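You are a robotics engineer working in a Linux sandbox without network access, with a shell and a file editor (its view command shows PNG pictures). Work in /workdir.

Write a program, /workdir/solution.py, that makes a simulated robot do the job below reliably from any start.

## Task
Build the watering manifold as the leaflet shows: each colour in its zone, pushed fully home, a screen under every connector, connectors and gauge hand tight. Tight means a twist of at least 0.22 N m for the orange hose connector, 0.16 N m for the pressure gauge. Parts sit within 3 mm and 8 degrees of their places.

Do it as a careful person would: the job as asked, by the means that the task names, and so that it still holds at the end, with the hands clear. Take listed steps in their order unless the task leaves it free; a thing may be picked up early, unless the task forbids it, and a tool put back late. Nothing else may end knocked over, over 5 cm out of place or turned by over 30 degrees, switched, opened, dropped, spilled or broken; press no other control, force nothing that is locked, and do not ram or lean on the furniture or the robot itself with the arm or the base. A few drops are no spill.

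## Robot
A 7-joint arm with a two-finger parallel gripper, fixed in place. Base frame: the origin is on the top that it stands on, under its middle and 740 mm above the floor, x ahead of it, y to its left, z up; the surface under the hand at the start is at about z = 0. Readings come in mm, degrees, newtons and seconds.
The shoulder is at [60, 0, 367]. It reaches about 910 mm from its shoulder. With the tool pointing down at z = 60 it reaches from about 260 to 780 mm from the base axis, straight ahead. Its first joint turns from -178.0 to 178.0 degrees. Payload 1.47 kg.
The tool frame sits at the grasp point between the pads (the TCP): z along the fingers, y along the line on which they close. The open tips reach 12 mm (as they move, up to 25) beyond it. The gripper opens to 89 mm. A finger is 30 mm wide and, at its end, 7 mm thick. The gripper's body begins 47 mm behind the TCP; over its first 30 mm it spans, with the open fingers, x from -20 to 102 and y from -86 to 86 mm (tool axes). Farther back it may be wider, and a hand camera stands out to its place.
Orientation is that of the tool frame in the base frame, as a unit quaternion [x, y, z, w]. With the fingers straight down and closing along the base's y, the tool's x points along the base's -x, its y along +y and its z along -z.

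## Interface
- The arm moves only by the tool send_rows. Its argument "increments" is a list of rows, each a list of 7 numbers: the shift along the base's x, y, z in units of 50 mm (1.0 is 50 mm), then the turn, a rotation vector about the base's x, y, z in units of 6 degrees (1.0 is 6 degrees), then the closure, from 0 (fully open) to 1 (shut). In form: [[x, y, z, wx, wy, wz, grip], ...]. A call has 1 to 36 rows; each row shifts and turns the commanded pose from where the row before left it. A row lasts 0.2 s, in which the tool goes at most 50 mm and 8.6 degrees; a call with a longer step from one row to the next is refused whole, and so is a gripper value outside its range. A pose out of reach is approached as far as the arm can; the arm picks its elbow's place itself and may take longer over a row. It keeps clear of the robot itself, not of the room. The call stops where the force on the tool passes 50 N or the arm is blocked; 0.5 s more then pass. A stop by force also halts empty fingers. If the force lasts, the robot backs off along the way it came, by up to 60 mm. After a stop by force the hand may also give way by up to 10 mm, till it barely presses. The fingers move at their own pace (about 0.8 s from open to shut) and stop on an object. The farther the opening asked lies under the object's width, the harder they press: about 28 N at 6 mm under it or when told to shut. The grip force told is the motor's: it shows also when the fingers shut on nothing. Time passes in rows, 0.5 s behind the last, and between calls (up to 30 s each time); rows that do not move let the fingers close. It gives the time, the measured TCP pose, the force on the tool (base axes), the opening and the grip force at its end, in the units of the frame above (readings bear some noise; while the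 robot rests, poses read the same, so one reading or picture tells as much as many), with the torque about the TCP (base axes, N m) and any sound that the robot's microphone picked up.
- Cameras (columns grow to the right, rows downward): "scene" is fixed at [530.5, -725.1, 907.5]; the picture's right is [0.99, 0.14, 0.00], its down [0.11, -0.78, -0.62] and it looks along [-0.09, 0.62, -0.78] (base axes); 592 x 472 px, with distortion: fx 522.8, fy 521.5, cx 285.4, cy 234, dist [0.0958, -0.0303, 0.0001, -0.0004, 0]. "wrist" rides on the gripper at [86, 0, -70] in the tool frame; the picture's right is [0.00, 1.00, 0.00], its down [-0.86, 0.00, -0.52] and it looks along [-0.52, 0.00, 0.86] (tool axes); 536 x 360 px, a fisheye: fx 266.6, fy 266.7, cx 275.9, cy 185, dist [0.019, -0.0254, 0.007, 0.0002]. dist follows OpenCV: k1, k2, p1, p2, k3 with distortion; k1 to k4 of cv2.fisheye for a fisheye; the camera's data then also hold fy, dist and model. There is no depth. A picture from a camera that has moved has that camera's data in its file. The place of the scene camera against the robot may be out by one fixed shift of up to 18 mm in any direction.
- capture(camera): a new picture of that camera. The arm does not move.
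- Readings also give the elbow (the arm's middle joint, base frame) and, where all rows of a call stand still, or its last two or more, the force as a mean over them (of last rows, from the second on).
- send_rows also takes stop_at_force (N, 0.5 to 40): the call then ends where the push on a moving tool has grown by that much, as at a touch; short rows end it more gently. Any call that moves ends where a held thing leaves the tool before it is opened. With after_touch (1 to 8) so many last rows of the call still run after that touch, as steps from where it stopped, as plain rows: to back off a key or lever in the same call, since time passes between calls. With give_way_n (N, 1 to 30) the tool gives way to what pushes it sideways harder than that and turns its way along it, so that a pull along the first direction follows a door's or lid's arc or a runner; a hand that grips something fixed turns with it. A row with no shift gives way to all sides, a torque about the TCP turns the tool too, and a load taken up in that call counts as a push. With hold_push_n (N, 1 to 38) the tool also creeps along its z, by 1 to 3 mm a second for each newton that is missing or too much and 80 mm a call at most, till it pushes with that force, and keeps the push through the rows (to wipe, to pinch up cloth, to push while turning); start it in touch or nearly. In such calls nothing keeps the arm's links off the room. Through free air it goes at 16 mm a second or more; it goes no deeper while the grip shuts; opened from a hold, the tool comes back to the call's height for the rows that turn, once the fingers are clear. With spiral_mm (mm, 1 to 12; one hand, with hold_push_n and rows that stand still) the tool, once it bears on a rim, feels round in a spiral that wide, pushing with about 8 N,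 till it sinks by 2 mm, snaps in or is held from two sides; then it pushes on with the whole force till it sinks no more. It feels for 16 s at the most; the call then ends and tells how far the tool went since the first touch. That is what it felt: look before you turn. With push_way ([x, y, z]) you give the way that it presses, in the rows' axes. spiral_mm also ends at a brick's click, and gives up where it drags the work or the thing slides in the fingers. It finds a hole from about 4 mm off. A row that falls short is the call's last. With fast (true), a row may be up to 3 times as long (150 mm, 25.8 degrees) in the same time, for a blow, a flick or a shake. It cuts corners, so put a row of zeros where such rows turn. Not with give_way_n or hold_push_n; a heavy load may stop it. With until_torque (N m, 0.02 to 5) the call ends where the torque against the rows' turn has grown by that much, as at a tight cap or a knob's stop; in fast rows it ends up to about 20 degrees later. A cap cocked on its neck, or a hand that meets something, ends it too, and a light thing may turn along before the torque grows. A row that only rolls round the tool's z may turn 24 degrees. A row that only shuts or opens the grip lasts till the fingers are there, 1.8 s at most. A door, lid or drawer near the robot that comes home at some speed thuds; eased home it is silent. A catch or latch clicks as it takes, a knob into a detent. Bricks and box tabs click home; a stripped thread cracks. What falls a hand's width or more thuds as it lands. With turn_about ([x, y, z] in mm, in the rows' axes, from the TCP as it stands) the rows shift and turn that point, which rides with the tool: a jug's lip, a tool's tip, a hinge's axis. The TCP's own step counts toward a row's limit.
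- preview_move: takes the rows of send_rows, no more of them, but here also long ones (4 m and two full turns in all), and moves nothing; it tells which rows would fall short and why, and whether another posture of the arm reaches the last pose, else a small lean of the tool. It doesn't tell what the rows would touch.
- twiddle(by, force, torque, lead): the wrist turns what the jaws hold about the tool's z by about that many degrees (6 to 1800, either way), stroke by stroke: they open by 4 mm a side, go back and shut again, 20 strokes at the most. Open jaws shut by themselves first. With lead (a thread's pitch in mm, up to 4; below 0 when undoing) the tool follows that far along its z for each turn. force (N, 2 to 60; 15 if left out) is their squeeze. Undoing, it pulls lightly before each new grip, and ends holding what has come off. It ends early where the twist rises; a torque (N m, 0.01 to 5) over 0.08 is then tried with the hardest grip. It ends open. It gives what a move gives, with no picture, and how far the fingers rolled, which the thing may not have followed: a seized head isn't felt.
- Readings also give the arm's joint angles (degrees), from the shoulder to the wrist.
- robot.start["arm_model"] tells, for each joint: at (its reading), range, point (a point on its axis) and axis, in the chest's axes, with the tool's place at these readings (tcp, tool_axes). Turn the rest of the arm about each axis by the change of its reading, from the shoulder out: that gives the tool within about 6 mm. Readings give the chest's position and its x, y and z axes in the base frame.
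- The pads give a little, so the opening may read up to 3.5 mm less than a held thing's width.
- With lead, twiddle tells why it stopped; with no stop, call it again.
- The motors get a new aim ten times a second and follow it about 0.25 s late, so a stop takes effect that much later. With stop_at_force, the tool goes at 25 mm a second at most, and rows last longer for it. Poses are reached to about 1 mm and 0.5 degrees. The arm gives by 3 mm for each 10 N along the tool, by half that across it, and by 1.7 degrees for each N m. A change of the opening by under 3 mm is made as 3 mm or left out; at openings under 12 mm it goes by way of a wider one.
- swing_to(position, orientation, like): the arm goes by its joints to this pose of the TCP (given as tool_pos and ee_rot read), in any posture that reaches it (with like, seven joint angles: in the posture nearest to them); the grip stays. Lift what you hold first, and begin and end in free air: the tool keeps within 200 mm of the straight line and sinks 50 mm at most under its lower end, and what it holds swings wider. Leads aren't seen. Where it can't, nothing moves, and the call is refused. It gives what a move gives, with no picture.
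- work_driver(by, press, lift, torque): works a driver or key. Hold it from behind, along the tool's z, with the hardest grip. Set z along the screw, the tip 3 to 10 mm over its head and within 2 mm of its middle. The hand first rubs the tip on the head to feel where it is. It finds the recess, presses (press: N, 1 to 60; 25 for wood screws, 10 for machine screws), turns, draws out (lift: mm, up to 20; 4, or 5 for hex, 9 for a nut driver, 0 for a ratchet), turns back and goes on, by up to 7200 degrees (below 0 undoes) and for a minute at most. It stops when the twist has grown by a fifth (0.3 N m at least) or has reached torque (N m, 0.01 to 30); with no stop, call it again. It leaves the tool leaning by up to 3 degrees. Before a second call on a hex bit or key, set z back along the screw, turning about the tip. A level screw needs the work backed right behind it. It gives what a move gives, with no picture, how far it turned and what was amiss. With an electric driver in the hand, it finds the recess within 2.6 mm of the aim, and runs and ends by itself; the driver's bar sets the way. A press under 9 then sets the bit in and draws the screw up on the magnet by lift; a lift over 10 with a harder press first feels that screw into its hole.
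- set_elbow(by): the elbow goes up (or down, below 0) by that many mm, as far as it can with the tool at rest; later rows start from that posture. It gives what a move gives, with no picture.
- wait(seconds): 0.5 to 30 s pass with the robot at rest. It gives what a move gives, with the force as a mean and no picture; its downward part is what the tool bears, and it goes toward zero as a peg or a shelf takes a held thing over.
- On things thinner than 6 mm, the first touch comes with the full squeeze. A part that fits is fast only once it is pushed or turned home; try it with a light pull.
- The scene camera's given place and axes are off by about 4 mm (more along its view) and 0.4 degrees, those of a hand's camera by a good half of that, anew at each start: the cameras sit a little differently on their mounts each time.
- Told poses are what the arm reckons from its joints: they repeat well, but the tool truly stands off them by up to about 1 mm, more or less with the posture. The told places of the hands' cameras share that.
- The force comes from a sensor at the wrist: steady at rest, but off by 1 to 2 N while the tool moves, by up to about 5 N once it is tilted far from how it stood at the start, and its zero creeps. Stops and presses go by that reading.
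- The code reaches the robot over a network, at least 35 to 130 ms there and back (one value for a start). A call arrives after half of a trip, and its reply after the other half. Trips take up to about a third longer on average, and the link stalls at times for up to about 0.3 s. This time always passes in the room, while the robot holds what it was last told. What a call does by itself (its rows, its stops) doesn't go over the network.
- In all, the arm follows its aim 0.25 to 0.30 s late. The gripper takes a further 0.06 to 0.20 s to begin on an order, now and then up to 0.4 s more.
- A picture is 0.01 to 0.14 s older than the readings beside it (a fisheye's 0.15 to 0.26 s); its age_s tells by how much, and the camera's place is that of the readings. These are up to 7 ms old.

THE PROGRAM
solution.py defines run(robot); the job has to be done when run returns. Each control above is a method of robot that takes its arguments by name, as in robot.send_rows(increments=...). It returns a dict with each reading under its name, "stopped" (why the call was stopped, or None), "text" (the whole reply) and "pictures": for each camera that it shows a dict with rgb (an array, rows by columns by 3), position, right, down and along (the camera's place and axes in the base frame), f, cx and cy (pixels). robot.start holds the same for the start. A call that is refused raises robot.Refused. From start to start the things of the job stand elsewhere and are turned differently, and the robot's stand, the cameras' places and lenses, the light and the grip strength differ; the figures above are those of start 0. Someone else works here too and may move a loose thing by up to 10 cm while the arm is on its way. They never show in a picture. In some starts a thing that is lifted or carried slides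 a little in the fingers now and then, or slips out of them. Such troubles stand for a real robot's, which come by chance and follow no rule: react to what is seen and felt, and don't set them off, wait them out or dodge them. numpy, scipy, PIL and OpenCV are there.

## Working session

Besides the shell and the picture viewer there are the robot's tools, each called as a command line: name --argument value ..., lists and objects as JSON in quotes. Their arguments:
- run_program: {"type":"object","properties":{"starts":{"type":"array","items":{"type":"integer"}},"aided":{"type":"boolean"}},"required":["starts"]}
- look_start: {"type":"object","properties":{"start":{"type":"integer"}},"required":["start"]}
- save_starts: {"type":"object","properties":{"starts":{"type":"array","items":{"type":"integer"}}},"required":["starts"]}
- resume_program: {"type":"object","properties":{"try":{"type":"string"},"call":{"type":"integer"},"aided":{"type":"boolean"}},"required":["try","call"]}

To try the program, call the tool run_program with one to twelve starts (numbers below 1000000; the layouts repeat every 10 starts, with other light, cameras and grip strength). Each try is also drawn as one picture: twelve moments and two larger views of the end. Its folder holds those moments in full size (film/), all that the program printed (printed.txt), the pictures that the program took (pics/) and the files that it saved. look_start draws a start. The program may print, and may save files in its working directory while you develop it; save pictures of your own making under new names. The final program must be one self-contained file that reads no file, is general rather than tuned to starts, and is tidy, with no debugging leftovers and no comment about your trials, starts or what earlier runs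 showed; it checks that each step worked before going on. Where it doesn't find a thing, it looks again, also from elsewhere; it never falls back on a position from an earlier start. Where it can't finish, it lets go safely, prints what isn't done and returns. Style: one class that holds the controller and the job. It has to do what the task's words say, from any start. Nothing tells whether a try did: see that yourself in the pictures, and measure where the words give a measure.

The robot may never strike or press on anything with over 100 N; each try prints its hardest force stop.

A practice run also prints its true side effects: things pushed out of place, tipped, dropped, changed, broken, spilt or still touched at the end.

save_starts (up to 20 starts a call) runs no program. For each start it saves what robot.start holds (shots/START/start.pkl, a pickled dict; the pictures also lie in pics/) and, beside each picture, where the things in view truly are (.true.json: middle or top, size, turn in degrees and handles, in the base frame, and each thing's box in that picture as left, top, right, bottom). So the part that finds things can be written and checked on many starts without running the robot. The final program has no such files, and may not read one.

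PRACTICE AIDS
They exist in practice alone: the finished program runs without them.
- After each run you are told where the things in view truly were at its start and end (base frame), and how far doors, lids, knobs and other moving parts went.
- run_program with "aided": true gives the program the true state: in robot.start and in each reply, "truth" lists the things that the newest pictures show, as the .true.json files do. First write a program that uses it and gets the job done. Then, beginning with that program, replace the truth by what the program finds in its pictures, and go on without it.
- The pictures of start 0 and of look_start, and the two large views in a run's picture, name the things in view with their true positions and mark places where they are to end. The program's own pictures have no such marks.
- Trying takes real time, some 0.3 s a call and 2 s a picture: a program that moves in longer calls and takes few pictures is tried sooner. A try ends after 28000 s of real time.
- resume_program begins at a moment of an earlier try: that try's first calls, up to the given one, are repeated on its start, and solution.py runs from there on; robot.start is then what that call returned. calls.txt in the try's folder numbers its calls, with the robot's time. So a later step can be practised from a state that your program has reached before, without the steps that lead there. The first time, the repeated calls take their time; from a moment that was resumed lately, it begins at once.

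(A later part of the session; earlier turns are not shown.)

```bash
cd /workdir; cat src/50_hold.py src/60_fit.py src/70_job.py
```

```text
    # ---------------------------------------------------------------- taking and setting down

    def holds(self, kind, to_fit):
        """Poses of the tool on a part, all closing along the part's y; the widths gripped, and costs."""
        shape, poses, widths, costs = self.shapes[kind], [], [], []
        limit = 165 if not to_fit else 0 if kind in self.THREADS else 45 if kind == "screen" else 90
        for k, (low, high, radius) in enumerate(shape.grips[:1] if limit < 90 else shape.grips):
            short = high - low < 10
            s, depth, lean, off = grid(np.linspace(low, high, int((high - low) / 8) + 2), (0, 2, 4, 6, 9, 13, 17),
                                       np.arange(-limit, limit + 1, 15), (0, -5, 5, -9, 9) if short else (0,))
            tip = self.tip(2 * radius)
            tools = shift(z=s) @ turn(Y, 180 - lean) @ shift(off, 0, depth - tip)
            axis = apply(inverse(tools), np.arange(low + 0.5, high)[:, None] * Z)
            on_pad = (np.abs(axis[..., 0]) < 13.5) & (np.abs(axis[..., 2] - tip + 16.5) < 14)
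            contact = on_pad.sum(1)
            aside = np.abs((axis[..., 0] * on_pad).sum(1)) / np.maximum(contact, 1)
            good = contact >= min(8, 0.7 * (high - low))
            poses.append(tools[good])
            widths.append(np.full(good.sum(), 2 * radius))
            costs.append((np.maximum(0, min(20, high - low) - contact) / 3 + (aside / 6) ** 2 + 4 * short * k)[good])
        return np.vstack(poses), np.concatenate(widths), np.concatenate(costs)

    def way_costs(self, ways, width, opening, solids):
        """What ways (n, m, 4, 4) cost on which the hand passes open, and holds a width at the middle pose:
        the less room and reach are left and the more it leans, the more."""
        tools = ways[:, ways.shape[1] // 2]
        lean, reach = angle(tools[:, :3, 2], -Z), self.spare_reach(ways).min(1)
        costs = (lean / 45) ** 2 + 2 * np.maximum(0, -tools[:, 2, 0]) + np.maximum(0, 40 - reach) / 10
        room = np.where((lean < 100) & (reach > 2), 6.0, 0)
        open_hand = np.vstack([np.add(self.HAND_BALLS, [0, 0, 0, 4]), self.finger_balls(opening)])
        for poses, balls in [(tools, self.finger_balls(width)), *((poses, open_hand) for poses in ways.swapaxes(0, 1))]:
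            left = room > 0.8
            if left.any():
                room[left] = np.minimum(room[left], self.hand_room(poses[left], balls, solids, 6.0))
        return np.where(room > 0.8, costs + (6 - room) ** 2 / 8, np.inf)

    @staticmethod
    def way_to_take(tools):
        return np.stack([tools @ shift(z=-60), tools @ shift(z=-25), tools, shift(z=15) @ tools, shift(z=45) @ tools], 1)

    @staticmethod
    def way_to_put(tools):
        return np.stack([shift(z=45) @ tools, tools, tools @ shift(z=-40)], 1)

    def plan_grasp(self, part, seats, seat_costs, to_fit):
        """The best grasp from which a part can go to one of the seats, or None: the way of the tool, the posture
        at its start, the part's pose in the hand, the width gripped, the opening before and the least one after."""
        shape, solids = self.shapes[part.kind], self.solids(part)
        own = self.part_solids(part.kind, part.pose)
        holds, widths, costs = self.holds(part.kind, to_fit)
        poses = [part.pose] + [part.pose @ shift(z=shape.length) @ turn(Y, 180)] * ("riser" in part.kind)
        if part.kind in self.tops:
            poses = [max(poses, key=lambda pose: pose[:3, 2] @ self.tops[part.kind])]
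        turns = np.vstack([pose @ turn(Z, heading(pose[2]) + np.arange(0, 360, 10)) for pose in poses])
        options = []
        for width in np.unique(widths):
            index = np.flatnonzero(widths == width)
            onward = self.way_costs(self.way_to_put((seats[::3] @ holds[index, None]).reshape(-1, 4, 4)), width, width + 10, solids)
            costs[index] += (onward.reshape(len(index), -1) + seat_costs[::3]).min(1)
            index, about = grid(index[np.isfinite(costs[index])], np.arange(len(turns)))
            tools = turns[about] @ holds[index]
            keep = np.flatnonzero((tools[:, 2, 2] < -0.3) & (self.spare_reach(tools) > 2))
            for balls, things, least in ((self.finger_balls(width), solids, 0.8), (self.riding(width + 1), own, -0.3)):
                keep = keep[self.hand_room(tools[keep], balls, things, 1.0) > least] if len(keep) else keep
            for spare, extra in ((16, 0), (10, 0.7), (6, 2)) if len(keep) else ():
                ways = self.way_to_take(tools[keep])
                total = costs[index[keep]] + extra + self.way_costs(ways, width, width + spare, solids)
                total[self.hand_room(ways[:, 1], self.riding(width + spare), own, 2.0) < 1.5] = np.inf
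                options += [(c, k, a, width + spare) for c, k, a in zip(total, index[keep], about[keep]) if np.isfinite(c)]
        best_of = {}
        for option in sorted(options):
            best_of.setdefault((option[2], round(heading(holds[option[1], ::2, 2]))), option)
        if not best_of:
            return None
        total, index, about, openings = (np.array(column) for column in zip(*best_of.values()))
        ways = self.way_to_take(turns[about] @ holds[index])
        for _ in range(6):
            best = self.choose(ways, total)
            if best is None:
                return None
            _, k, posture = best
            onward, width = self.way_to_put(seats @ holds[index[k]]), widths[index[k]]
            if self.choose(onward, self.way_costs(onward, width, width + 10, solids) + seat_costs, posture):
                return SimpleNamespace(way=ways[k], posture=posture, in_hand=inverse(ways[k, 2]) @ poses[about[k] // 36],
                                       width=width, opening=openings[k], least=5 if part.kind == "screen" else width - 4.5)
            total[angle(holds[index, :3, 2], holds[index[k], :3, 2]) < 1] = np.inf
        return None

    def grasp(self, part, plan):
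        """Comes over a part, makes sure of its place, takes it and lifts it."""
        shape = self.shapes[part.kind]
        part.tries += 1
        self.open_to(plan.opening)
        self.travel(plan.posture)
        self.trim(plan.way[0])
        view = self.hide(self.look())
        if self.gone(part, view):
            self.forget(part)
            self.discover([view])
            raise Setback(f"the {part.kind} has been moved")
        self.update(view)
        change = self.refine(shape, part.pose, [view], self.freedoms(part.pose, True)[:2] / 6) @ inverse(part.pose)
        way = change @ plan.way
        if self.hand_room(way[:3], self.riding(plan.opening), self.solids(part)).min() < -1 or np.abs(change[:2, 3]).max() > 3:
            raise Setback(f"things have changed around the {part.kind}")
        self.retreat = way[0]
        if self.line(way[1], step=10, stop_at_force=4) or self.line(way[2] @ shift(z=-2), step=3, stop_at_force=4):
            raise Setback(f"the fingers met something on their way to the {part.kind}")
        self.line(way[2], step=1, stop_at_force=4)
        self.open_to(0)
        if not plan.least < self.gap < plan.width + 3:
            raise Setback(f"the fingers shut to {self.gap:.0f} mm on the {part.kind}, not to {plan.width:.0f} mm")
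        self.forget(part)
        self.held, self.in_hand, self.width = part, inverse(self.pose) @ way[2] @ plan.in_hand, plan.width
        self.in_hand = shift(y=-apply(self.in_hand, shape.middle)[1]) @ self.in_hand
        self.retreat = None
        self.glide(*way[3:], step=12)

    def has_slid(self):
        """Looks whether the held part's outline suits another place between the pads better than its own."""
        shape, view = self.shapes[self.held.kind], self.hide(self.look(), bench=False, margin=-1)
        steps = np.array([0, *range(1, 14), *range(-13, 0)])
        x, z, turned = grid(steps, steps, steps[steps % 2 == 0])
        middle, far = apply(self.in_hand, shape.middle), np.linalg.norm([x, z, turned], axis=0)
        poses = self.pose @ shift(x, 0, z) @ shift(*middle) @ turn(Y, turned) @ shift(*-middle) @ self.in_hand
        shares = self.on_edges(shape, poses, view) - far / 400
        return shares.max() > shares[far < 3].max() + 0.055

    def carry(self, seats, seat_costs, turning=0):
        """Brings the held part over the best of the seats, from which the tool can turn it by so many
        degrees. Returns the tool's pose with the part seated."""
        ways = self.way_to_put(seats @ inverse(self.in_hand))
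        costs = self.way_costs(ways, self.width, self.width + 10, self.solids()) + seat_costs
        spins = seats[:, None] @ turn(Z, -np.arange(0, turning + 1, 20)) @ inverse(self.in_hand)
        return self.go(np.concatenate([ways[:, :1], spins] + [ways[:, 2:]] * (not turning), 1), costs)[1]

    def let_go(self, among):
        """Opens the fingers and draws them back; the part stays where it is, among the loose or the fitted ones."""
        among.append(self.held)
        self.held.pose = self.pose @ self.in_hand
        if self.held.kind in self.tops:
            self.tops[self.held.kind] = self.held.pose[:3, 2]
        self.held = None
        self.retreat = self.pose @ shift(z=-40)
        self.open_to(self.width + 10)
        self.back_off()

    def back_off(self):
        if self.retreat is not None:
            retreat, self.retreat = self.retreat, None
            self.glide(retreat, step=15)

    def crowding(self, spots, solids):
        """How awkward it is to take a thing from each of some spots on the table."""
        x, y, _ = apply(inverse(self.manifold), spots).T
        low, high = (self.distance(spots[:, None] + height * Z, 0, solids[1:], most) for height, most in ((10, 80), (130, 120)))
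        costs = (80 - low) / 10 + (120 - high) / 20 + np.abs(np.linalg.norm(spots, axis=1) - 480) / 80
        return np.where((np.abs(x + 38) < 280) & (np.abs(y + 68) < 310), costs, np.inf)

    def resting_places(self, kind):
        """Poses in which a part can be set down on a free spot of the table, and their costs."""
        spots = apply(self.manifold, np.stack(grid(np.arange(-280, 231, 30), np.arange(-360, -150, 30), (0,)), 1))
        spot = spots[np.argmin(self.crowding(spots, self.solids()))]
        shape, seats, costs = self.shapes[kind], [], []
        for tilt in shape.tilts:
            rolls = (0,) if tilt % 180 == 0 else (60, 300) if "valve" in kind else range(0, 360, 30)
            seats += [shift(*spot) @ turn(Z, np.arange(0, 360, 40)) @ self.rest(shape, tilt, roll) for roll in rolls]
            costs += [0 if tilt == shape.tilts[0] else 8 + tilt / 10] * 9 * len(rolls)
        return np.vstack(seats), np.array(costs)

    def lower(self, tool):
        """Lowers the held part, to about a pose of the tool, till it touches the table, and leaves it there."""
        if self.pose[2, 3] < tool[2, 3] + 12 or not self.line(shift(z=12) @ tool, step=5, stop_at_force=3):
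            self.line(shift(z=-8) @ tool, step=1, stop_at_force=2)
        self.let_go(self.loose)

    def set_down(self):
        self.lower(self.carry(*self.resting_places(self.held.kind)))

    def pinches(self, part, solids):
        """Ways on which the pads can pinch a loose part, if only askew or by an edge; the widths, and costs."""
        shape = self.shapes[part.kind]
        s, azimuth, lean, roll, off, depth = self.random.uniform([0, 0, 0, 0, -13, -2], [shape.length, 360, 60, 360, 13, 16], (12000, 6)).T
        tips = shift(*apply(part.pose, s[:, None] * Z).T) @ turn(Z, azimuth) @ turn(Y, 180 - lean) @ turn(Z, roll) @ shift(off, 0, depth)
        tools = tips @ shift(z=-24)
        tips = tips[(self.spare_reach(tools) > 2) & (self.hand_room(tools, np.array(self.HAND_BALLS, float), solids, 6.0) > 3)][:4000]
        skin = np.array([(x + r * np.cos(a), r * np.sin(a), s) for x, low, high, r in shape.cylinders
                         for s in np.linspace(low, high, int((high - low) / 2) + 2) for a in np.radians(range(0, 360, 12))])
        found = []
        for tip in tips:
            points = apply(inverse(tip) @ part.pose, skin)
            beyond = np.maximum(np.abs(points[:, 0]) - 15, points[:, 2])  # how far outside the pads
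            inner, outer = points[beyond < -2], points[beyond < 1.5]
            if len(inner) > 10 and 8 < np.ptp(outer[:, 1]) < 76:
                (low, high), width = np.percentile(outer[:, 1], (0, 100)), np.ptp(outer[:, 1])
                slope = max(high - inner[:, 1].max(), inner[:, 1].min() - low) / 3.5
                skew = np.linalg.norm((outer[outer[:, 1] > high - 1].mean(0) - outer[outer[:, 1] < low + 1].mean(0))[::2]) / width
                if max(slope, skew) < 0.55:
                    found.append((tip @ shift(0, (low + high) / 2, -self.tip(width)), 2 * np.ceil(width / 2), 14 * slope + 8 * skew))
        tools, widths, costs = (np.array(column) for column in zip(*found)) if found else (np.zeros((0, 4, 4)), *np.zeros((2, 0)))
        ways = self.way_to_take(tools)[:, :3]
        for width in np.unique(widths):
            costs[widths == width] += self.way_costs(ways[widths == width][:, [0, 2, 1]], width, width + 8, solids)
        return ways, widths, costs

    def shift_aside(self, part):
        """Moves a part that offers no proper hold to a freer spot close by, low over the table."""
        solids, place = self.solids(part), self.ground(self.middle(part))
        far, azimuth, lift = grid((40, 70, 100, 140, 190), np.arange(0, 360, 15), (3, 25, 50))
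        moves = (turn(Z, azimuth) @ shift(far))[:, :3, 3]
        paths = shift(z=lift[:, None]) @ shift(*moves.T[..., None] * np.linspace(0, 1, 10))
        room = self.hand_room(paths, self.part_balls(part.kind, part.pose), solids[1:], 6.0)
        move_costs = np.where(room.min(1) > np.minimum(room[:, 0], 5) - 0.3, self.crowding(place + moves, solids) + far / 100 + lift / 25, np.inf)
        ways, widths, costs = self.pinches(part, solids)
        reached = self.choose
        pinch, move = grid(np.argsort(costs)[:60], np.argsort(move_costs)[:30])
        ways, widths = np.concatenate([ways[pinch], paths[move] @ ways[pinch, 2:]], 1), widths[pinch]
        costs = costs[pinch] + move_costs[move]
        for width in np.unique(widths):
            index = widths == width
            costs[index] += np.where(self.hand_room(ways[index, 3:], self.riding(width + 8), solids, 2.0).min(1) > 0.8, 0, np.inf)
        best = self.choose(ways, costs)
        self.dbg = costs, ways, widths, best, move, moves, lift
        if best is None:
            raise Setback(f"there is no way to take the {part.kind}")
        way, width = ways[best[1]], widths[best[1]]
        self.grasp(part, SimpleNamespace(way=way[:4], posture=best[2], in_hand=inverse(way[2]) @ part.pose,
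                                         width=width, opening=width + 8, least=5))
        self.line(way[-1], step=5, stop_at_force=8)
        self.lower(shift(z=way[2, 2, 3] - self.aim[2, 3] + self.manifold[2, 3] - place[2]) @ self.aim)

    def fetch(self, kind, seats):
        """Takes a part so that it can be fitted. One that lies too awkwardly is first set down better."""
        for _ in range(5):
            part = self.examine(kind)
            plan = self.plan_grasp(part, seats, np.zeros(len(seats)), to_fit=True)
            if plan:
                return self.grasp(part, plan)
            plan = self.plan_grasp(part, *self.resting_places(kind), to_fit=False)
            if plan:
                self.grasp(part, plan)
                self.set_down()
            else:
                part.tries += 1
                self.shift_aside(part)
        raise Setback(f"the {kind} does not come to lie so that it can be fitted")

    # ---------------------------------------------------------------- fitting

    def stack(self, port):
        """The parts at a port, from below."""
        return [part for part in self.fitted if part.port == port]

    def mouth(self, port):
        """The frame on top of what there is at a port, with x to the labels."""
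        stack = self.stack(port)
        height = apply(inverse(self.manifold) @ stack[-1].pose, self.shapes[stack[-1].kind].length * Z)[2] if stack else self.RIM
        return self.manifold @ shift(self.PORTS[port], 0, height) @ turn(Z, -90)

    def bring(self, kind, port):
        """Fetches a part and leaves it in the mouth of its port; a threaded one with its thread caught."""
        mouth, fit = self.mouth(port), self.FITS[kind.split()[-1]]
        turns = np.arange(-180, 180, 15)
        seats = mouth @ shift(z=-fit.held) @ turn(Z, turns)
        self.fetch(kind, seats)
        tool = self.carry(seats, np.abs(turns) / 150 * ("valve" in kind), 240 * (kind in self.THREADS))
        self.retreat, over = shift(z=45) @ tool, shift(z=fit.held + 4) @ tool
        self.glide(over, step=15)
        self.trim(over)
        self.heard, unloaded = "", self.force[2]

        def depth():
            return mouth[2, 3] - (self.pose @ self.in_hand)[2, 3]

        self.line(shift(z=-4) @ tool, step=1, stop_at_force=3)
        if depth() < fit.least or kind in self.THREADS:
            self.send(np.zeros((3, 6)), hold_push_n=9, spiral_mm=4, push_way=[0, 0, -1])
            self.relieve(unloaded)
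        if depth() < fit.least - 1:
            raise Setback(f"the {kind} does not go into its place")
        if kind in self.THREADS:
            axis = (self.pose @ self.in_hand)[:3, 3] - self.pose[:3, 3]
            self.screw(min(260, self.spare_roll()), turn_about=axis.tolist(), until_torque=0.15)
            if not self.holds_fast(unloaded):
                raise Setback(f"the thread of the {kind} has not caught")
        part = self.held
        part.port, part.home = port, mouth @ shift(z=-fit.home)
        if kind in self.THREADS:
            part.home[:2, 3] = (self.pose @ self.in_hand)[:2, 3]
        self.let_go(self.fitted)
        return part

    def relieve(self, unloaded):
        """Rises till the tool barely presses."""
        for _ in range(4):
            if self.force[2] - unloaded > 2:
                self.send([[0, 0, 0.25 * (self.force[2] - unloaded), 0, 0, 0], [0] * 6, [0] * 6])

    def holds_fast(self, unloaded):
        """Whether the held part bears a light pull."""
        self.relieve(unloaded)
        for _ in range(8):
            self.send([[0, 0, 0.7, 0, 0, 0], [0] * 6, [0] * 6])
            if self.force[2] < unloaded - 2.5:
                return True
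        return False

    def from_above(self, part, height, gap, headings, turning=0):
        """Brings the fingertips straight over a height on a fitted part, ready to turn it by so many
        degrees (clockwise). Returns the tool's pose at that height."""
        self.open_to(gap)
        tools = part.home @ hand((0, 0, height + self.tip(gap)), headings)
        rise = self.shapes[self.stack(part.port)[-1].kind].length + self.stack(part.port)[-1].home[2, 3] - part.home[2, 3] - height + 25
        ways = np.stack([shift(z=rise) @ tools] + [tools @ turn(Z, a) for a in np.linspace(0, turning, 1 + int(abs(turning) + 19) // 20)], 1)
        room = self.hand_room(ways, self.riding(gap), self.solids(*self.stack(part.port))).min(1)
        way = self.go(ways, np.where(room > 2, np.maximum(0, 12 - room) / 2, np.inf))
        self.trim(way[0])
        self.retreat = way[0]
        return way[1]

    def feel(self, tool):
        """Lowers the tool to about a pose till it touches: how far above the pose that is."""
        if not self.line(shift(z=7) @ tool, step=3, stop_at_force=4):
            self.line(shift(z=-6) @ tool, step=0.8, stop_at_force=3)
        return self.pose[2, 3] - tool[2, 3]

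    def press(self, part, force, snap=False):
        """Presses straight on a fitted part with the shut fingers; tells how far it then stands above its home."""
        tool = self.from_above(part, self.shapes[part.kind].length, 0, np.arange(0, 360, 30))
        above = self.feel(tool)
        if force and above > -1.5 - 2 * snap:
            self.send(np.zeros((12, 6)), hold_push_n=force, give_way_n=1)
            for _ in range(4):
                if snap and "snap" not in self.heard and self.force[2] < 44:
                    self.send([[0, 0, -1, 0, 0, 0], [0] * 6, [0] * 6])
            self.glide(shift(z=force / 3 + 6) @ self.aim, step=6)
            self.trim(shift(z=self.pose[2, 3] - tool[2, 3]) @ tool)
            above = self.feel(tool)
        self.back_off()
        return above

    def push_home(self, part):
        """Pushes a riser or a valve home, or a screen onto its seat, and checks its height."""
        snap = part.kind != "screen"
        above = self.press(part, 38 if snap else 5, snap)
        if above < (-3.5 if snap else -1.3):
            self.forget(part)
            raise Setback(f"the {part.kind} is not in its place")
        if above > (2.8 if "snap" in self.heard else 1.3):
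            raise Setback(f"the {part.kind} stands {above:.1f} mm proud")
        part.pose = shift(z=above) @ part.home @ turn(Z, heading((inverse(part.home) @ part.pose)[:, 0]))

    def spare_roll(self):
        return self.high[6] - 15 - self.joints[6]

    def screw(self, degrees, push=5, **options):
        """Turns the tool clockwise, pushing lightly; tells how far it has turned."""
        before, rows = heading(self.pose[:, 0]), int(degrees / 8) + 1
        self.send([[0] * 6] * 2 + [[0, 0, 0, 0, 0, -degrees / rows]] * rows, hold_push_n=push, **options)
        return (before - heading(self.pose[:, 0]) + 20) % 360 - 20

    def clasp(self, part, tool, width):
        """Shuts the fingers on a fitted part."""
        if self.line(tool, step=5, stop_at_force=5):
            raise Setback(f"the fingers met something on their way to the {part.kind}")
        self.trim(tool)
        self.open_to(0)
        if abs(self.gap - width) > 4:
            raise Setback(f"the fingers did not shut on the {part.kind} as they should")

    def screw_home(self, part):
        """Runs a threaded part down, stroke by stroke, and tightens it."""
        low, _, radius = self.shapes[part.kind].grips[0]
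        tool = self.from_above(part, low + 4.5, 2 * radius + 12, np.arange(0, 360, 15), 240)
        turned, seated = 0, False
        while True:
            self.clasp(part, shift(*tool[:3, 3]) @ hand((0, 0, 0), heading(-self.pose[:, 0])), 2 * radius)
            if seated:
                break
            turned += self.screw(min(250, self.spare_roll() - 12), until_torque=0.12) + self.screw(10)
            seated = self.twist > 0.11 or turned > 360 * self.THREADS[part.kind].turns
            self.open_to(2 * radius + 12)
            rows = int((self.joints[6] + (60 if seated else 130)) / 20)
            self.send([[0, 0, 0, 0, 0, 20]] * max(rows, 0))
        twist = self.tighten(self.THREADS[part.kind].tight + 0.07)
        self.open_to(2 * radius + 12)
        self.back_off()
        if twist < self.THREADS[part.kind].tight + 0.035:
            raise Setback(f"the {part.kind} has taken a twist of only {twist:.2f} N m")
        part.pose = part.home

    def tighten(self, wanted):
        """Turns on in small steps up to a twist, and tells the twist reached. A valve turns along in its
        socket before that, unless it is braced: so the hand presses down, and aside while the twist stays level."""
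        aside, most = np.zeros(3), 0.0
        for _ in range(int(min(100, self.spare_roll()) / 4)):
            self.send([[0, 0, 0, 0, 0, -2]] * 2 + [[0] * 6], hold_push_n=14)
            level, most = self.twist < most + 0.03, max(most, self.twist)
            if most >= wanted or "crack" in self.heard:
                break
            if level and np.hypot(*self.force[:2]) < 18 and np.linalg.norm(aside) < 16:
                aside += 2 * self.pose[:3, 1]
                self.send([[*2 * self.pose[:3, 1], 0, 0, 0]], hold_push_n=14)
        self.send([[*(4 * Z - aside) / 3, 0, 0, 0]] * 3)
        return most

    def measure_handle(self, valve):
        """By how many degrees a fitted valve's handle is turned from its place, anticlockwise."""
        shape, views = self.shapes[valve.kind], []
        for _ in range(2):
            views.append(self.hide(self.aim_camera(apply(valve.home, (10, 0, 60)), 190, views), bench=False))
        poses = valve.home @ turn(Z, np.arange(0, 360, 3))
        pose = self.refine(shape, poses[np.argmax(self.cover(shape, poses, views)[0])], views, np.diag([1.5, 1.5, 1, 0.5, 0.5, 5]))
        off = heading((inverse(valve.home) @ pose)[:, 0])
        valve.pose = shift(z=valve.pose[2, 3] - valve.home[2, 3]) @ valve.home @ turn(Z, off)
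        return off

    def align(self, valve):
        """Turns a fitted valve, by its body, till the handle points to the labels."""
        _, high, radius = self.shapes[valve.kind].grips[1]
        for _ in range(4):
            off = self.measure_handle(valve)
            if abs(off) < 3.5:
                return
            tool = self.from_above(valve, high - 11, 2 * radius + 9, off + np.array([-25, 0, 25, 155, 180, 205]), off)
            self.clasp(valve, tool, 2 * radius)
            self.line(tool @ turn(Z, off + 0.5 * np.sign(off)), step=6)
            valve.pose = valve.pose @ turn(Z, -off)
            self.open_to(2 * radius + 9)
            self.retreat = shift(z=self.retreat[2, 3] - tool[2, 3]) @ self.aim
            self.back_off()
        raise Setback(f"the handle of the {valve.kind} stays turned")

    # ---------------------------------------------------------------- the job

    def steps(self):
        """The leaflet's steps in their order, as the kind of part and its port."""
        rounds = [c + " riser" for c in self.RISERS], [c + " valve" for c in self.VALVES], ["screen"] * 3, ["connector"] * 3
        return [("gauge", 3)] + [(kind, port) for kinds in rounds for port, kind in enumerate(kinds)]

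    def recover(self):
        """After a setback: lets go of what is fitted, draws the hand back and sets down what it holds."""
        if self.held is None and self.closure == 1 and self.gap > 4:
            self.open_to(self.gap + 10)
        self.back_off()
        if self.held is not None:
            self.set_down()

    def persist(self, action, *arguments, attempts=4):
        """Does something, and begins it again after each setback."""
        for attempt in range(attempts):
            try:
                self.recover()
                return action(*arguments)
            except (Setback, self.robot.Refused) as setback:
                print(f"Setback: {setback}")
        raise Setback("it has gone wrong too often")

    def fit(self, kind, port):
        """One step of the leaflet, taken up from where it stands."""
        stack = self.stack(port)
        part = stack[-1] if stack and stack[-1].kind == kind else self.bring(kind, port)
        if kind not in self.THREADS:
            return self.push_home(part)
        if part.pose is not part.home:
            self.screw_home(part)
        if kind == "connector":
            self.align(self.stack(port)[1])
        above = self.press(part, 25 if kind == "connector" else 0)
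        if abs(above) > 2.5:
            raise Setback(f"the {kind} stands {above:.1f} mm off its height")

    def build(self):
        to_do = self.steps()
        try:
            self.persist(self.survey, attempts=3)
            while to_do:
                self.persist(self.fit, *to_do[0])
                to_do.pop(0)
        except Setback as setback:
            print(f"Giving up: {setback}")
        try:
            self.persist(self.withdraw, attempts=3)
        except Setback:
            self.open_to(self.FULL_GAP)
        print("Not done: " + ", ".join(f"{kind} at port {port + 1}" for kind, port in to_do) if to_do else "The manifold is built.")

    def withdraw(self):
        if self.manifold is not None:
            self.aim_camera(apply(self.manifold, (0, -80, 100)), 380)


def run(robot):
    Builder(robot).build()
```

```bash
cd /workdir; cat src/25_shapes.py src/30_see.py
```

```text
    # ---------------------------------------------------------------- the things

    def shape(self, colour, height, bodies, grips, tilts, rolls=(0,)):
        """A kind of thing made of round bodies, each with the x of its axis and a profile.

        A profile runs from the middle below, up the wall, to the middle on top, as (radius, height,
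        colour of the next stretch). Grips are stretches (from, to, radius) that the pads can hold.
        The thing can rest at each of the tilts, rolled about its axis by any of the rolls.
        """
        skin, cylinders, profiles = [], [], []
        for x, profile in bodies:
            corners = np.array([p[:2] for p in profile], float)
            colours = np.array([self.COLOURS.index(p[2]) for p in profile[:-1]])
            normals = unit(np.diff(corners, axis=0))[:, ::-1] * [1, -1]
            profiles.append(SimpleNamespace(x=x, corners=corners, colours=colours, normals=normals))
            for a, b, (out, up), paint in zip(corners, corners[1:], normals, colours):
                area = np.pi * (a[0] + b[0]) * np.linalg.norm(b - a)
                count = max(int(area / (1.1 * corners[:, 0].max() + 6)), 8)
                r, s = (a + (np.arange(count)[:, None] + 0.5) / count * (b - a)).T
                cos, sin = np.cos(2.39996 * np.arange(count)), np.sin(2.39996 * np.arange(count))
                skin.append(np.stack(np.broadcast_arrays(x + r * cos, r * sin, s, out * cos, out * sin, up,
                                                         area * r / r.sum(), paint), 1))
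                steps = np.linspace(a, b, int(abs(b[0] - a[0]) / 2) + 2) if b[1] > a[1] else []
                cylinders += [(x, p[1], q[1], max(p[0], q[0])) for p, q in zip(steps, steps[1:])]
        skin = np.vstack(skin)
        main = profiles[0]
        return SimpleNamespace(points=skin[:, :3], normals=skin[:, 3:6], areas=skin[:, 6], colours=skin[:, 7].astype(int),
                               colour=self.COLOURS.index(colour), height=height, profiles=profiles, cylinders=cylinders, grips=grips, tilts=tilts, rolls=rolls,
                               length=main.corners[-1, 1], radius=main.corners[:, 0].max(),
                               middle=np.average(skin[:, :3], 0, skin[:, 6]) * Z)

    def learn_shapes(self):
        shapes = self.shapes = {}
        for c, length in self.RISERS.items():
            tube = [(0, 0, None), (10.7, 0, c), (13.2, 0, c), (13.2, length, c), (10.7, length, None), (0, length, None)]
            shapes[c + " riser"] = self.shape(c, 13, [(0, tube)], [(0, length, 13.3)], (90, 0))
        for c in self.VALVES:
            body = [(0, 0, None), (14.3, 0, c), (16.8, 0, c), (16.8, 19, c), (19.3, 26.7, c), (19.3, 40.3, c),
                    (14.4, 52.3, c), (12.7, 52.3, c), (12.7, 65.8, c), (9, 65.8, None), (0, 65.8, None)]
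            handle = [(0, 18.3, "black"), (4.7, 18.3, "black"), (4.7, 50.4, "black"), (0, 50.4, None)]
            shapes[c + " valve"] = self.shape(c, 18, [(0, body), (29.5, handle)], [(0, 19, 16.8), (25, 42, 19.4), (53, 66, 13)],
                                              (90, 0, 180), (60, 100, 140, 180, 220, 260, 300))
            shapes[c + " valve"].cylinders.append((21.5, 28, 40.6, 6.3))  # the handle's stem
        c = "orange"
        nut = [(0, 0, None), (13, 0, c), (15.8, 0, c), (16.5, 1, c), (16.5, 15.4, c), (9.9, 17.3, c), (9.9, 22.2, c),
               (7.7, 22.2, c), (7.7, 39, c), (6.8, 40.1, c), (4.2, 40.1, None), (0, 40.1, None)]
        shapes["connector"] = self.shape(c, 15, [(0, nut)], [(0, 15.5, 17.3), (23, 40, 8)], (0, 90, 111, 180))
        cone = [(0, 0, None), (3.6, 0, None), (7.7, 15.8, "red"), (12.2, 15.8, "red"), (12.2, 18.2, "red"),
                (7, 18.2, "black"), (0, 18.2, None)]
        shapes["screen"] = self.shape("red", 17, [(0, cone)], [(13, 18, 12.4), (2, 11, 6.5)], (0, 61, 180))
        c = "dark"
        case = [(0, 0, None), (6.5, 0, None), (6.5, 11, None), (8, 11, None), (8, 22.2, c), (23.7, 22.2, c), (23.7, 38, c),
                (24.9, 39, c), (24.9, 42.5, c), (22.9, 42.5, "white"), (0, 42.5, None)]
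        shapes["gauge"] = self.shape(c, 30, [(0, case)], [(22, 42.5, 24.7)], (0, 52, 90, 180))

    def rest(self, shape, tilt, roll=0.0):
        """The pose of a thing that rests at a tilt with its middle over the origin."""
        pose = turn(Y, tilt) @ turn(Z, roll) @ shift(*-shape.middle)
        return shift(z=-self.lowest(shape, pose)) @ pose

    @staticmethod
    def lowest(shape, pose):
        level = np.hypot(pose[2, 0], pose[2, 1])
        return min((pose[2, 3] + pose[2, 0] * p.x + pose[2, 2] * p.corners[:, 1] - level * p.corners[:, 0]).min()
                   for p in shape.profiles)

    def part_solids(self, kind, pose):
        return [self.solid(pose @ shift(x, 0, (low + high) / 2), (0, 0, (high - low) / 2), radius)
                for x, low, high, radius in self.shapes[kind].cylinders]

    def part_balls(self, kind, pose):
        """Balls that fill a part."""
        return np.array([[*apply(pose, (x, 0, s)), radius] for x, low, high, radius in self.shapes[kind].cylinders
                         for s in np.linspace(low, high, int((high - low) / radius) + 3)[1:-1]])

    def fixtures(self):
        """What stands on the bench besides the parts and may hide them, as solids."""
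        at, solid = self.manifold, self.solid
        things = [solid(at @ shift(z=35) @ turn(Y, 90), (0, 0, 187), 18.5)]
        things += [solid(at @ shift(x, 0, self.RIM / 2), (0, 0, self.RIM / 2), 17.5) for x in self.PORTS]
        things += [solid(at @ shift(x, self.LABEL_Y, 14), (31, 11, 1.2)) for x in self.PORTS]
        things += [solid(at @ shift(x, -120, 12.5), (0, 0, 12.5), 10.5) for x in (-100, -50, 0, 80)]
        leaflet = (at @ shift(0, 131), 240) if self.leaflet is None else (self.leaflet, 212)
        for foot, half in (leaflet, (at @ shift(-760, 150), 245)):  # the leaflet, and a chart like it
            things.append(solid(foot @ turn(X, -self.LEAFLET_LEAN) @ shift(0, 3, 148), (half, 4, 150)))
            things.append(solid(foot @ shift(0, 100), (half, 96, 3)))
        return things + self.stand()

    def stand(self):
        """The robot's own plate, pedestal, pole and column."""
        return [self.solid(shift(0, 52, 85), (137, 185, 16)), self.solid(shift(z=35), (0, 0, 35), 135),
                self.solid(shift(-90, 180, 500), (0, 0, 500), 40), self.solid(shift(60, 0, 170), (0, 0, 70), 60)]

    def solids(self, *without):
        """All that the arm keeps clear of: table, wall, boards, tubes, what lies off the table, fixtures and parts."""
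        if self.manifold is None:
            return self.stand() + [self.solid(shift(z=-500), (3e3, 3e3, 700))]
        at, solid = self.manifold, self.solid
        things = [solid(at @ shift(z=-500), (3e3, 3e3, 500)), solid(at @ shift(0, 850), (3e3, 500, 3e3)),
                  solid(at @ shift(0, 0, 7.5), (186, 51, 7.5)), solid(at @ shift(0, -120, 3), (136, 26, 3)),
                  solid(at @ shift(-390, 22, 6), (53, 175, 7)), solid(at @ shift(-770, 0, 38), (295, 150, 38)),
                  solid(at @ shift(1295), (1e3, 1e3, 2)), solid(at @ shift(1420), (1e3, 1e3, 45))]
        for part in self.loose + self.fitted:
            if not any(part is other for other in without):
                things += self.part_solids(part.kind, part.pose)
        return things + self.fixtures()

    # ---------------------------------------------------------------- seeing

    def view(self, picture, mount=np.eye(4)):
        """A picture with its camera, and for each colour how surely (-1 to 1) each pixel has it."""
        told = shift(*picture["position"])
        told[:3, :3] = Rotation.from_matrix(np.array([picture[k] for k in ("right", "down", "along")]).T).as_matrix()
        rgb = np.asarray(picture["rgb"], np.float32)[..., :3]
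        log = np.log(cv2.GaussianBlur(rgb, (0, 0), 0.6) + 8)
        tint = np.dstack([log[..., 0] - log[..., 1], log[..., 2] - log[..., 1], log.mean(2)])
        wood = np.array([0.16, -0.28, 4.95])
        for within in (0.15, 0.1, 0.07, 0.07):
            like = tint[::3, ::3][(np.linalg.norm(tint[::3, ::3, :2] - wood[:2], axis=2) < within) & (tint[::3, ::3, 2] > 4)]
            wood = np.median(like, 0) if len(like) > 300 else wood
        u, v, light = np.moveaxis(tint - (wood - [0.15, -0.28, 0]).astype(np.float32), 2, 0)
        strength, hue = np.hypot(u, v), np.degrees(np.arctan2(v, u))
        maps = [np.minimum((strength - least) / 0.1, (within - np.abs(wrap(hue - centre))) / 6)
                for centre, within, least in self.HUES.values()]
        plain = (0.18 - strength) / 0.05
        black = np.maximum(np.minimum(plain, (-0.5 - light) / 0.15), np.minimum((-0.85 - light) / 0.15, (0.45 - strength) / 0.1))
        maps += [np.minimum(plain, (light + 0.25) / 0.2), np.minimum(plain, (0.52 - np.abs(light + 0.47)) / 0.15),
                 black, np.maximum(black, np.minimum((0.3 - strength) / 0.05, (-0.15 - light) / 0.15)),
                 (0.17 - np.hypot(u - 0.17, v + 0.33)) / 0.05, np.zeros_like(u)]
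        colours = np.clip(maps, -1, 1)
        colours[:, [0, -1]] = colours[:, :, [0, -1]] = 0
        return SimpleNamespace(rgb=rgb, colours=colours, told=told, pose=told @ mount, lens=picture,
                               hidden=np.pad(np.zeros(np.subtract(u.shape, 2), bool), 1, constant_values=True))

    def look(self):
        """A picture from the hand at rest."""
        self.note(self.robot.wait(seconds=0.5))
        view = self.view(self.robot.capture(camera="wrist")["pictures"]["wrist"], self.mount)
        view.tool, view.gap, view.joints = self.pose, self.gap, self.joints
        return view

    @staticmethod
    def project(view, points):
        lens, k = view.lens, view.lens["dist"]
        q = (points - view.pose[:3, 3]) @ view.pose[:3, :3]
        r = np.hypot(q[..., 0], q[..., 1]) + 1e-9
        off_axis = np.arctan2(r, q[..., 2])
        if lens["model"] == "fisheye":
            t, k = np.minimum(off_axis, 1.5), k[::-1]
        else:
            t, k = np.tan(np.minimum(off_axis, 0.85)), [k[4], k[1], k[0]]
        return q[..., :2] * (t * np.polyval([*k, 1], t * t) / r)[..., None] * [lens["f"], lens["fy"]] + [lens["cx"], lens["cy"]]

    @staticmethod
    def cells(view, pixels):
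        """The rows and columns of pixels, kept inside the picture."""
        height, width = view.hidden.shape
        return np.clip(pixels[..., 1] + 0.5, 0, height - 1).astype(int), np.clip(pixels[..., 0] + 0.5, 0, width - 1).astype(int)

    def hide(self, view, bench=True, margin=2):
        """Leaves out of a view the robot and, with bench, all but the bare table and the loose parts."""
        around = np.radians(np.arange(0, 360, 15))
        ring = np.stack([np.cos(around), np.sin(around), 0 * around], 1)
        square = np.clip(ring * np.sqrt(2), -1, 1)
        arm = np.c_[self.arm_balls(view.joints[None])[0][0], self.ball_radius][:12]
        fingers = np.vstack([self.finger_balls(view.gap), self.HAND_BALLS[5:8]])
        mask = np.zeros(view.hidden.shape, np.uint8)
        outlines = []
        if bench:
            for beyond, height in ((0, 0), (45, 20)):
                table = apply(self.manifold, square * [328 + beyond, 365 + beyond, 0] + [-38, -68, height])
                mask = cv2.fillPoly(np.ones_like(mask), [self.project(view, table).round().astype(np.int32)], 0)
                view.colours[len(self.HUES):, mask > 0] = 0  # the floor and the tubes are grey and white too
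            for solid in self.fixtures() + [s for part in self.fitted for s in self.part_solids(part.kind, part.pose)]:
                points = square * solid[12:15] + ring * solid[15] + np.linspace(-1, 1, 7)[:, None, None] * solid[14] * Z
                outlines.append(apply(inverse(np.r_[solid[:12], 0, 0, 0, 1].reshape(4, 4)), points.reshape(-1, 3)))
        for *centre, radius in np.vstack([arm, np.c_[apply(view.tool, fingers[:, :3]), fingers[:, 3] + margin]]):
            outlines.append(centre + radius * np.vstack([ring, ring[:, [2, 0, 1]], ring[:, [1, 2, 0]]]))
        for points in outlines:
            if angle(points - view.pose[:3, 3], view.pose[:3, 2]).min() < 75:
                cv2.fillConvexPoly(mask, cv2.convexHull(self.project(view, points).round().astype(np.int32)), 1)
        view.hidden |= cv2.dilate(mask, np.ones((3, 3))).astype(bool) | (view.rgb.max(2) < 4)
        view.colours[:, view.hidden] = 0
        return view

    def cover(self, shape, poses, views):
        """For each pose: the area over which the views show the thing's colours less that over
        which they show others, and the area in sight."""
        shown = in_sight = 0
        points = shape.points
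        for view in views:
            rays = unit((view.pose[:3, 3] - poses[:, None, :3, 3]) @ poses[:, :3, :3] - points)
            areas = np.maximum((rays * shape.normals).sum(2), 0) * shape.areas
            for body in shape.profiles if len(shape.profiles) > 1 else []:  # one body may hide the other
                along = ((body.x * X - points) * rays)[..., :2].sum(2) / (1.0001 - rays[..., 2] ** 2)
                areas[(along > 0) & self.within(body, points + along[..., None] * rays, -0.5)] = 0
            rows, columns = self.cells(view, self.project(view, apply(poses, points)))
            shown += (areas * view.colours[shape.colours, rows, columns]).sum(1)
            in_sight += (areas * ~view.hidden[rows, columns] * (shape.colours < len(self.COLOURS) - 1)).sum(1)
        return shown / len(views), in_sight / len(views)

    def search(self, shape, poses, views, freedoms):
        """The pose that suits the views best, by trying the poses and ever smaller moves of the best."""
        for scale in (1, 0.7, 0.45, 0.3, 0.15, 0.08):
            best = poses[np.argsort(-self.cover(shape, poses, views)[0])[:2 + int(6 * scale)]]
            poses = [moved(pose, apply(pose, shape.middle), self.random.normal(0, scale, (22, len(freedoms(pose)))) @ freedoms(pose))
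                     for pose in best]
            poses = np.vstack([best, *poses])
        return poses[np.argmax(self.cover(shape, poses, views)[0])]

    def likeness(self, shape, pose, views):
        """How well (1 at best) the views show the thing there, and no more of its colour around it."""
        shown, area = self.cover(shape, pose[None], views)
        spill = []
        for view in views:
            inner, outer = (cv2.fillConvexPoly(np.zeros(view.hidden.shape, np.uint8), cv2.convexHull(
                self.project(view, apply(pose, shape.points + grow * shape.normals)).round().astype(np.int32)), 1)
                for grow in (2.5, 10))
            spill += [0, *view.colours[shape.colour][(outer > inner) & ~view.hidden].clip(0)]
        return float(shown[0] / (area[0] + shape.areas.sum() / 60) - 1.5 * np.mean(spill))

    @staticmethod
    def within(body, points, margin):
        return np.hypot(points[..., 0] - body.x, points[..., 1]) < np.interp(points[..., 2], *body.corners.T[::-1], -99, -99) + margin

    def outline(self, shape, eye):
        """Points on the edges of a thing as seen from an eye in its frame, the edges' directions and colours."""
        found = []
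        for body in shape.profiles:
            ex, ey, ez = eye - body.x * X
            toward, away = np.arctan2(ey, ex), np.hypot(ex, ey)
            for k, ((r, s), (out, up), colour) in enumerate(zip(body.corners, body.normals, body.colours)):
                if r > 0:  # the ring between two stretches, where they part in colour or one faces away
                    around = np.linspace(0, 2 * np.pi, int(2.5 * r) + 8, endpoint=False)
                    before, after = (n[0] * (away * np.cos(around - toward) - r) + n[1] * (ez - s) > 0 for n in body.normals[k - 1:k + 1])
                    keep = (before != after) | (before & (colour != body.colours[k - 1]))
                    colours = np.where(before & after, min(colour, body.colours[k - 1]), np.where(after, colour, body.colours[k - 1]))
                    cos, sin = np.cos(around), np.sin(around)
                    found.append(np.stack(np.broadcast_arrays(body.x + r * cos, r * sin, s, -sin, cos, 0, colours), 1)[keep])
                rise = body.corners[k + 1] - body.corners[k]
                side = (r - up / out * (ez - s)) / (away + 1e-9) if out > 0.3 else 1
                if abs(side) < 1:  # the two lines along which the wall turns away
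                    r, s = (body.corners[k] + np.linspace(0, 1, int(rise[1] / 2.5) + 3)[1:-1, None] * rise).T
                    for around in toward + np.arccos(side) * np.array([1, -1]):
                        cos, sin = np.cos(around), np.sin(around)
                        found.append(np.stack(np.broadcast_arrays(body.x + r * cos, r * sin, s, -up * cos, -up * sin, out, colour), 1))
        found = np.vstack(found)
        sight = found[:, None, :3] + unit(eye - found[:, None, :3]) * np.geomspace(1, 60, 14)[:, None]
        for body in shape.profiles:
            clear = ~self.within(body, sight, -0.3).any(1)
            found, sight = found[clear], sight[clear]
        return found[:, :3], found[:, 3:6], found[:, 6].astype(int)

    def edges(self, view, points, directions, colours, reach, channels):
        """Looks across each point's edge for the steepest change: its pixel, the way across, and a weight."""
        pixels = self.project(view, points)
        across = unit(self.project(view, points + 0.1 * directions) - pixels)[:, ::-1] * [1, -1]
        steps = np.arange(-reach - 1.5, reach + 1.6, 0.5)
        strips = (pixels[:, None] + steps[:, None] * across[:, None]).astype(np.float32)
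        values = cv2.remap(view.rgb, strips[..., 0], strips[..., 1], cv2.INTER_LINEAR) @ channels
        slope = np.linalg.norm(values[:, 4:] - values[:, :-4], axis=2)
        peaks = (slope[:, 1:-1] >= np.maximum(slope[:, :-2], slope[:, 2:])) * slope[:, 1:-1] * np.exp(-0.5 * (steps[3:-3] / reach) ** 2)
        best = peaks.argmax(1)
        before, top, after = (slope[np.arange(len(best)), best + k] for k in range(3))
        offset = steps[3:-3][best] + np.clip(0.25 * (after - before) / (2 * top - before - after + 1e-6), -0.3, 0.3)
        pixels = pixels + offset[:, None] * across
        beside = self.cells(view, pixels[:, None] + np.array([-2.5, -1.5, 1.5, 2.5])[:, None] * across[:, None])
        valid = (view.colours[(colours[:, None], *beside)].max(1) > 0) & ~view.hidden[beside].any(1)
        return pixels, across, valid * np.clip((peaks.max(1) - 8) / 25, 0, 1)

    def adjust(self, pixels_of, edges, start, tolerance):
        """The parameters, each about 1 in size, that put the model's pixels on the edges found."""
        found, across, weight = (np.concatenate(column) for column in zip(*edges))

        def misfit(x):
            error = weight * ((pixels_of(x) - found) * across).sum(1) / tolerance
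            return np.r_[0.6 * error / np.sqrt(1 + error ** 2 / 4), x]

        return least_squares(misfit, start, method="lm", x_scale=0.1, max_nfev=12 * len(start) + 12, xtol=1e-4).x

    def refine(self, shape, pose, views, freedoms):
        """Fits the thing's outline to the edges in the views, moving it by the freedoms (k, 6) alone."""
        centre, x = apply(pose, shape.middle), np.zeros(len(freedoms))
        for reach in (4, 3, 2, 1.5):
            now = moved(pose, centre, x @ freedoms)
            lines = [self.outline(shape, apply(inverse(now), view.pose[:3, 3])) for view in views]
            edges = [self.edges(view, apply(now, points), directions @ now[:3, :3].T, colours, reach, self.CHANNELS)
                     for view, (points, directions, colours) in zip(views, lines)]

            def pixels_of(x):
                trial = moved(pose, centre, x @ freedoms)
                return np.vstack([self.project(view, apply(trial, line[0])) for view, line in zip(views, lines)])

            x = self.adjust(pixels_of, edges, x, reach / 5)
        return moved(pose, centre, x @ freedoms)

    def on_edges(self, shape, poses, view):
        """For each of some poses close to the first: the share of the thing's outline that runs along edges in the view."""
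        image = cv2.GaussianBlur(np.sqrt(view.rgb) * 20, (0, 0), 0.8) @ self.CHANNELS
        slope = np.gradient(image, axis=1) + 1j * np.gradient(image, axis=0)
        grain = (slope ** 2).sum(2) / ((np.abs(slope) ** 2).sum(2) + 9) * ~view.hidden
        grain = cv2.GaussianBlur(grain.real, (0, 0), 1) + 1j * cv2.GaussianBlur(grain.imag, (0, 0), 1)
        points, directions, _ = self.outline(shape, apply(inverse(poses[0]), view.pose[:3, 3]))
        pixels = self.project(view, apply(poses, points))
        along = unit(self.project(view, apply(poses[0], points + 0.1 * directions)) - pixels[0]) @ [1, -1j]
        return -(grain[self.cells(view, pixels)] * along ** 2).real.mean(1)

    def peaks(self, views, colours, frame, reach, size, count):
        """Places on the level of a frame, within reach of its origin, where the views show most of the colours."""
        step = max(size / 4, reach / 300)
        along = np.arange(-reach, reach, step)
        points = apply(frame, np.stack([*grid(along, along), np.zeros(len(along) ** 2)], 1))
        total = weights = 0
        for view in views:
            cells = self.cells(view, self.project(view, points))
            weight = ~view.hidden[cells] / ((points - view.pose[:3, 3]) ** 2).sum(1) ** 2
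            total += weight * view.colours[colours].max(0)[cells].clip(0)
            weights += weight
        share = cv2.GaussianBlur((total / (weights + 1e-20)).reshape(len(along), -1), (0, 0), size / step / 2)
        top = ((share >= cv2.dilate(share, np.ones((9, 9)))) & (share > 0.08)).ravel()
        return points[top][np.argsort(-share.ravel()[top])[:count]]
```

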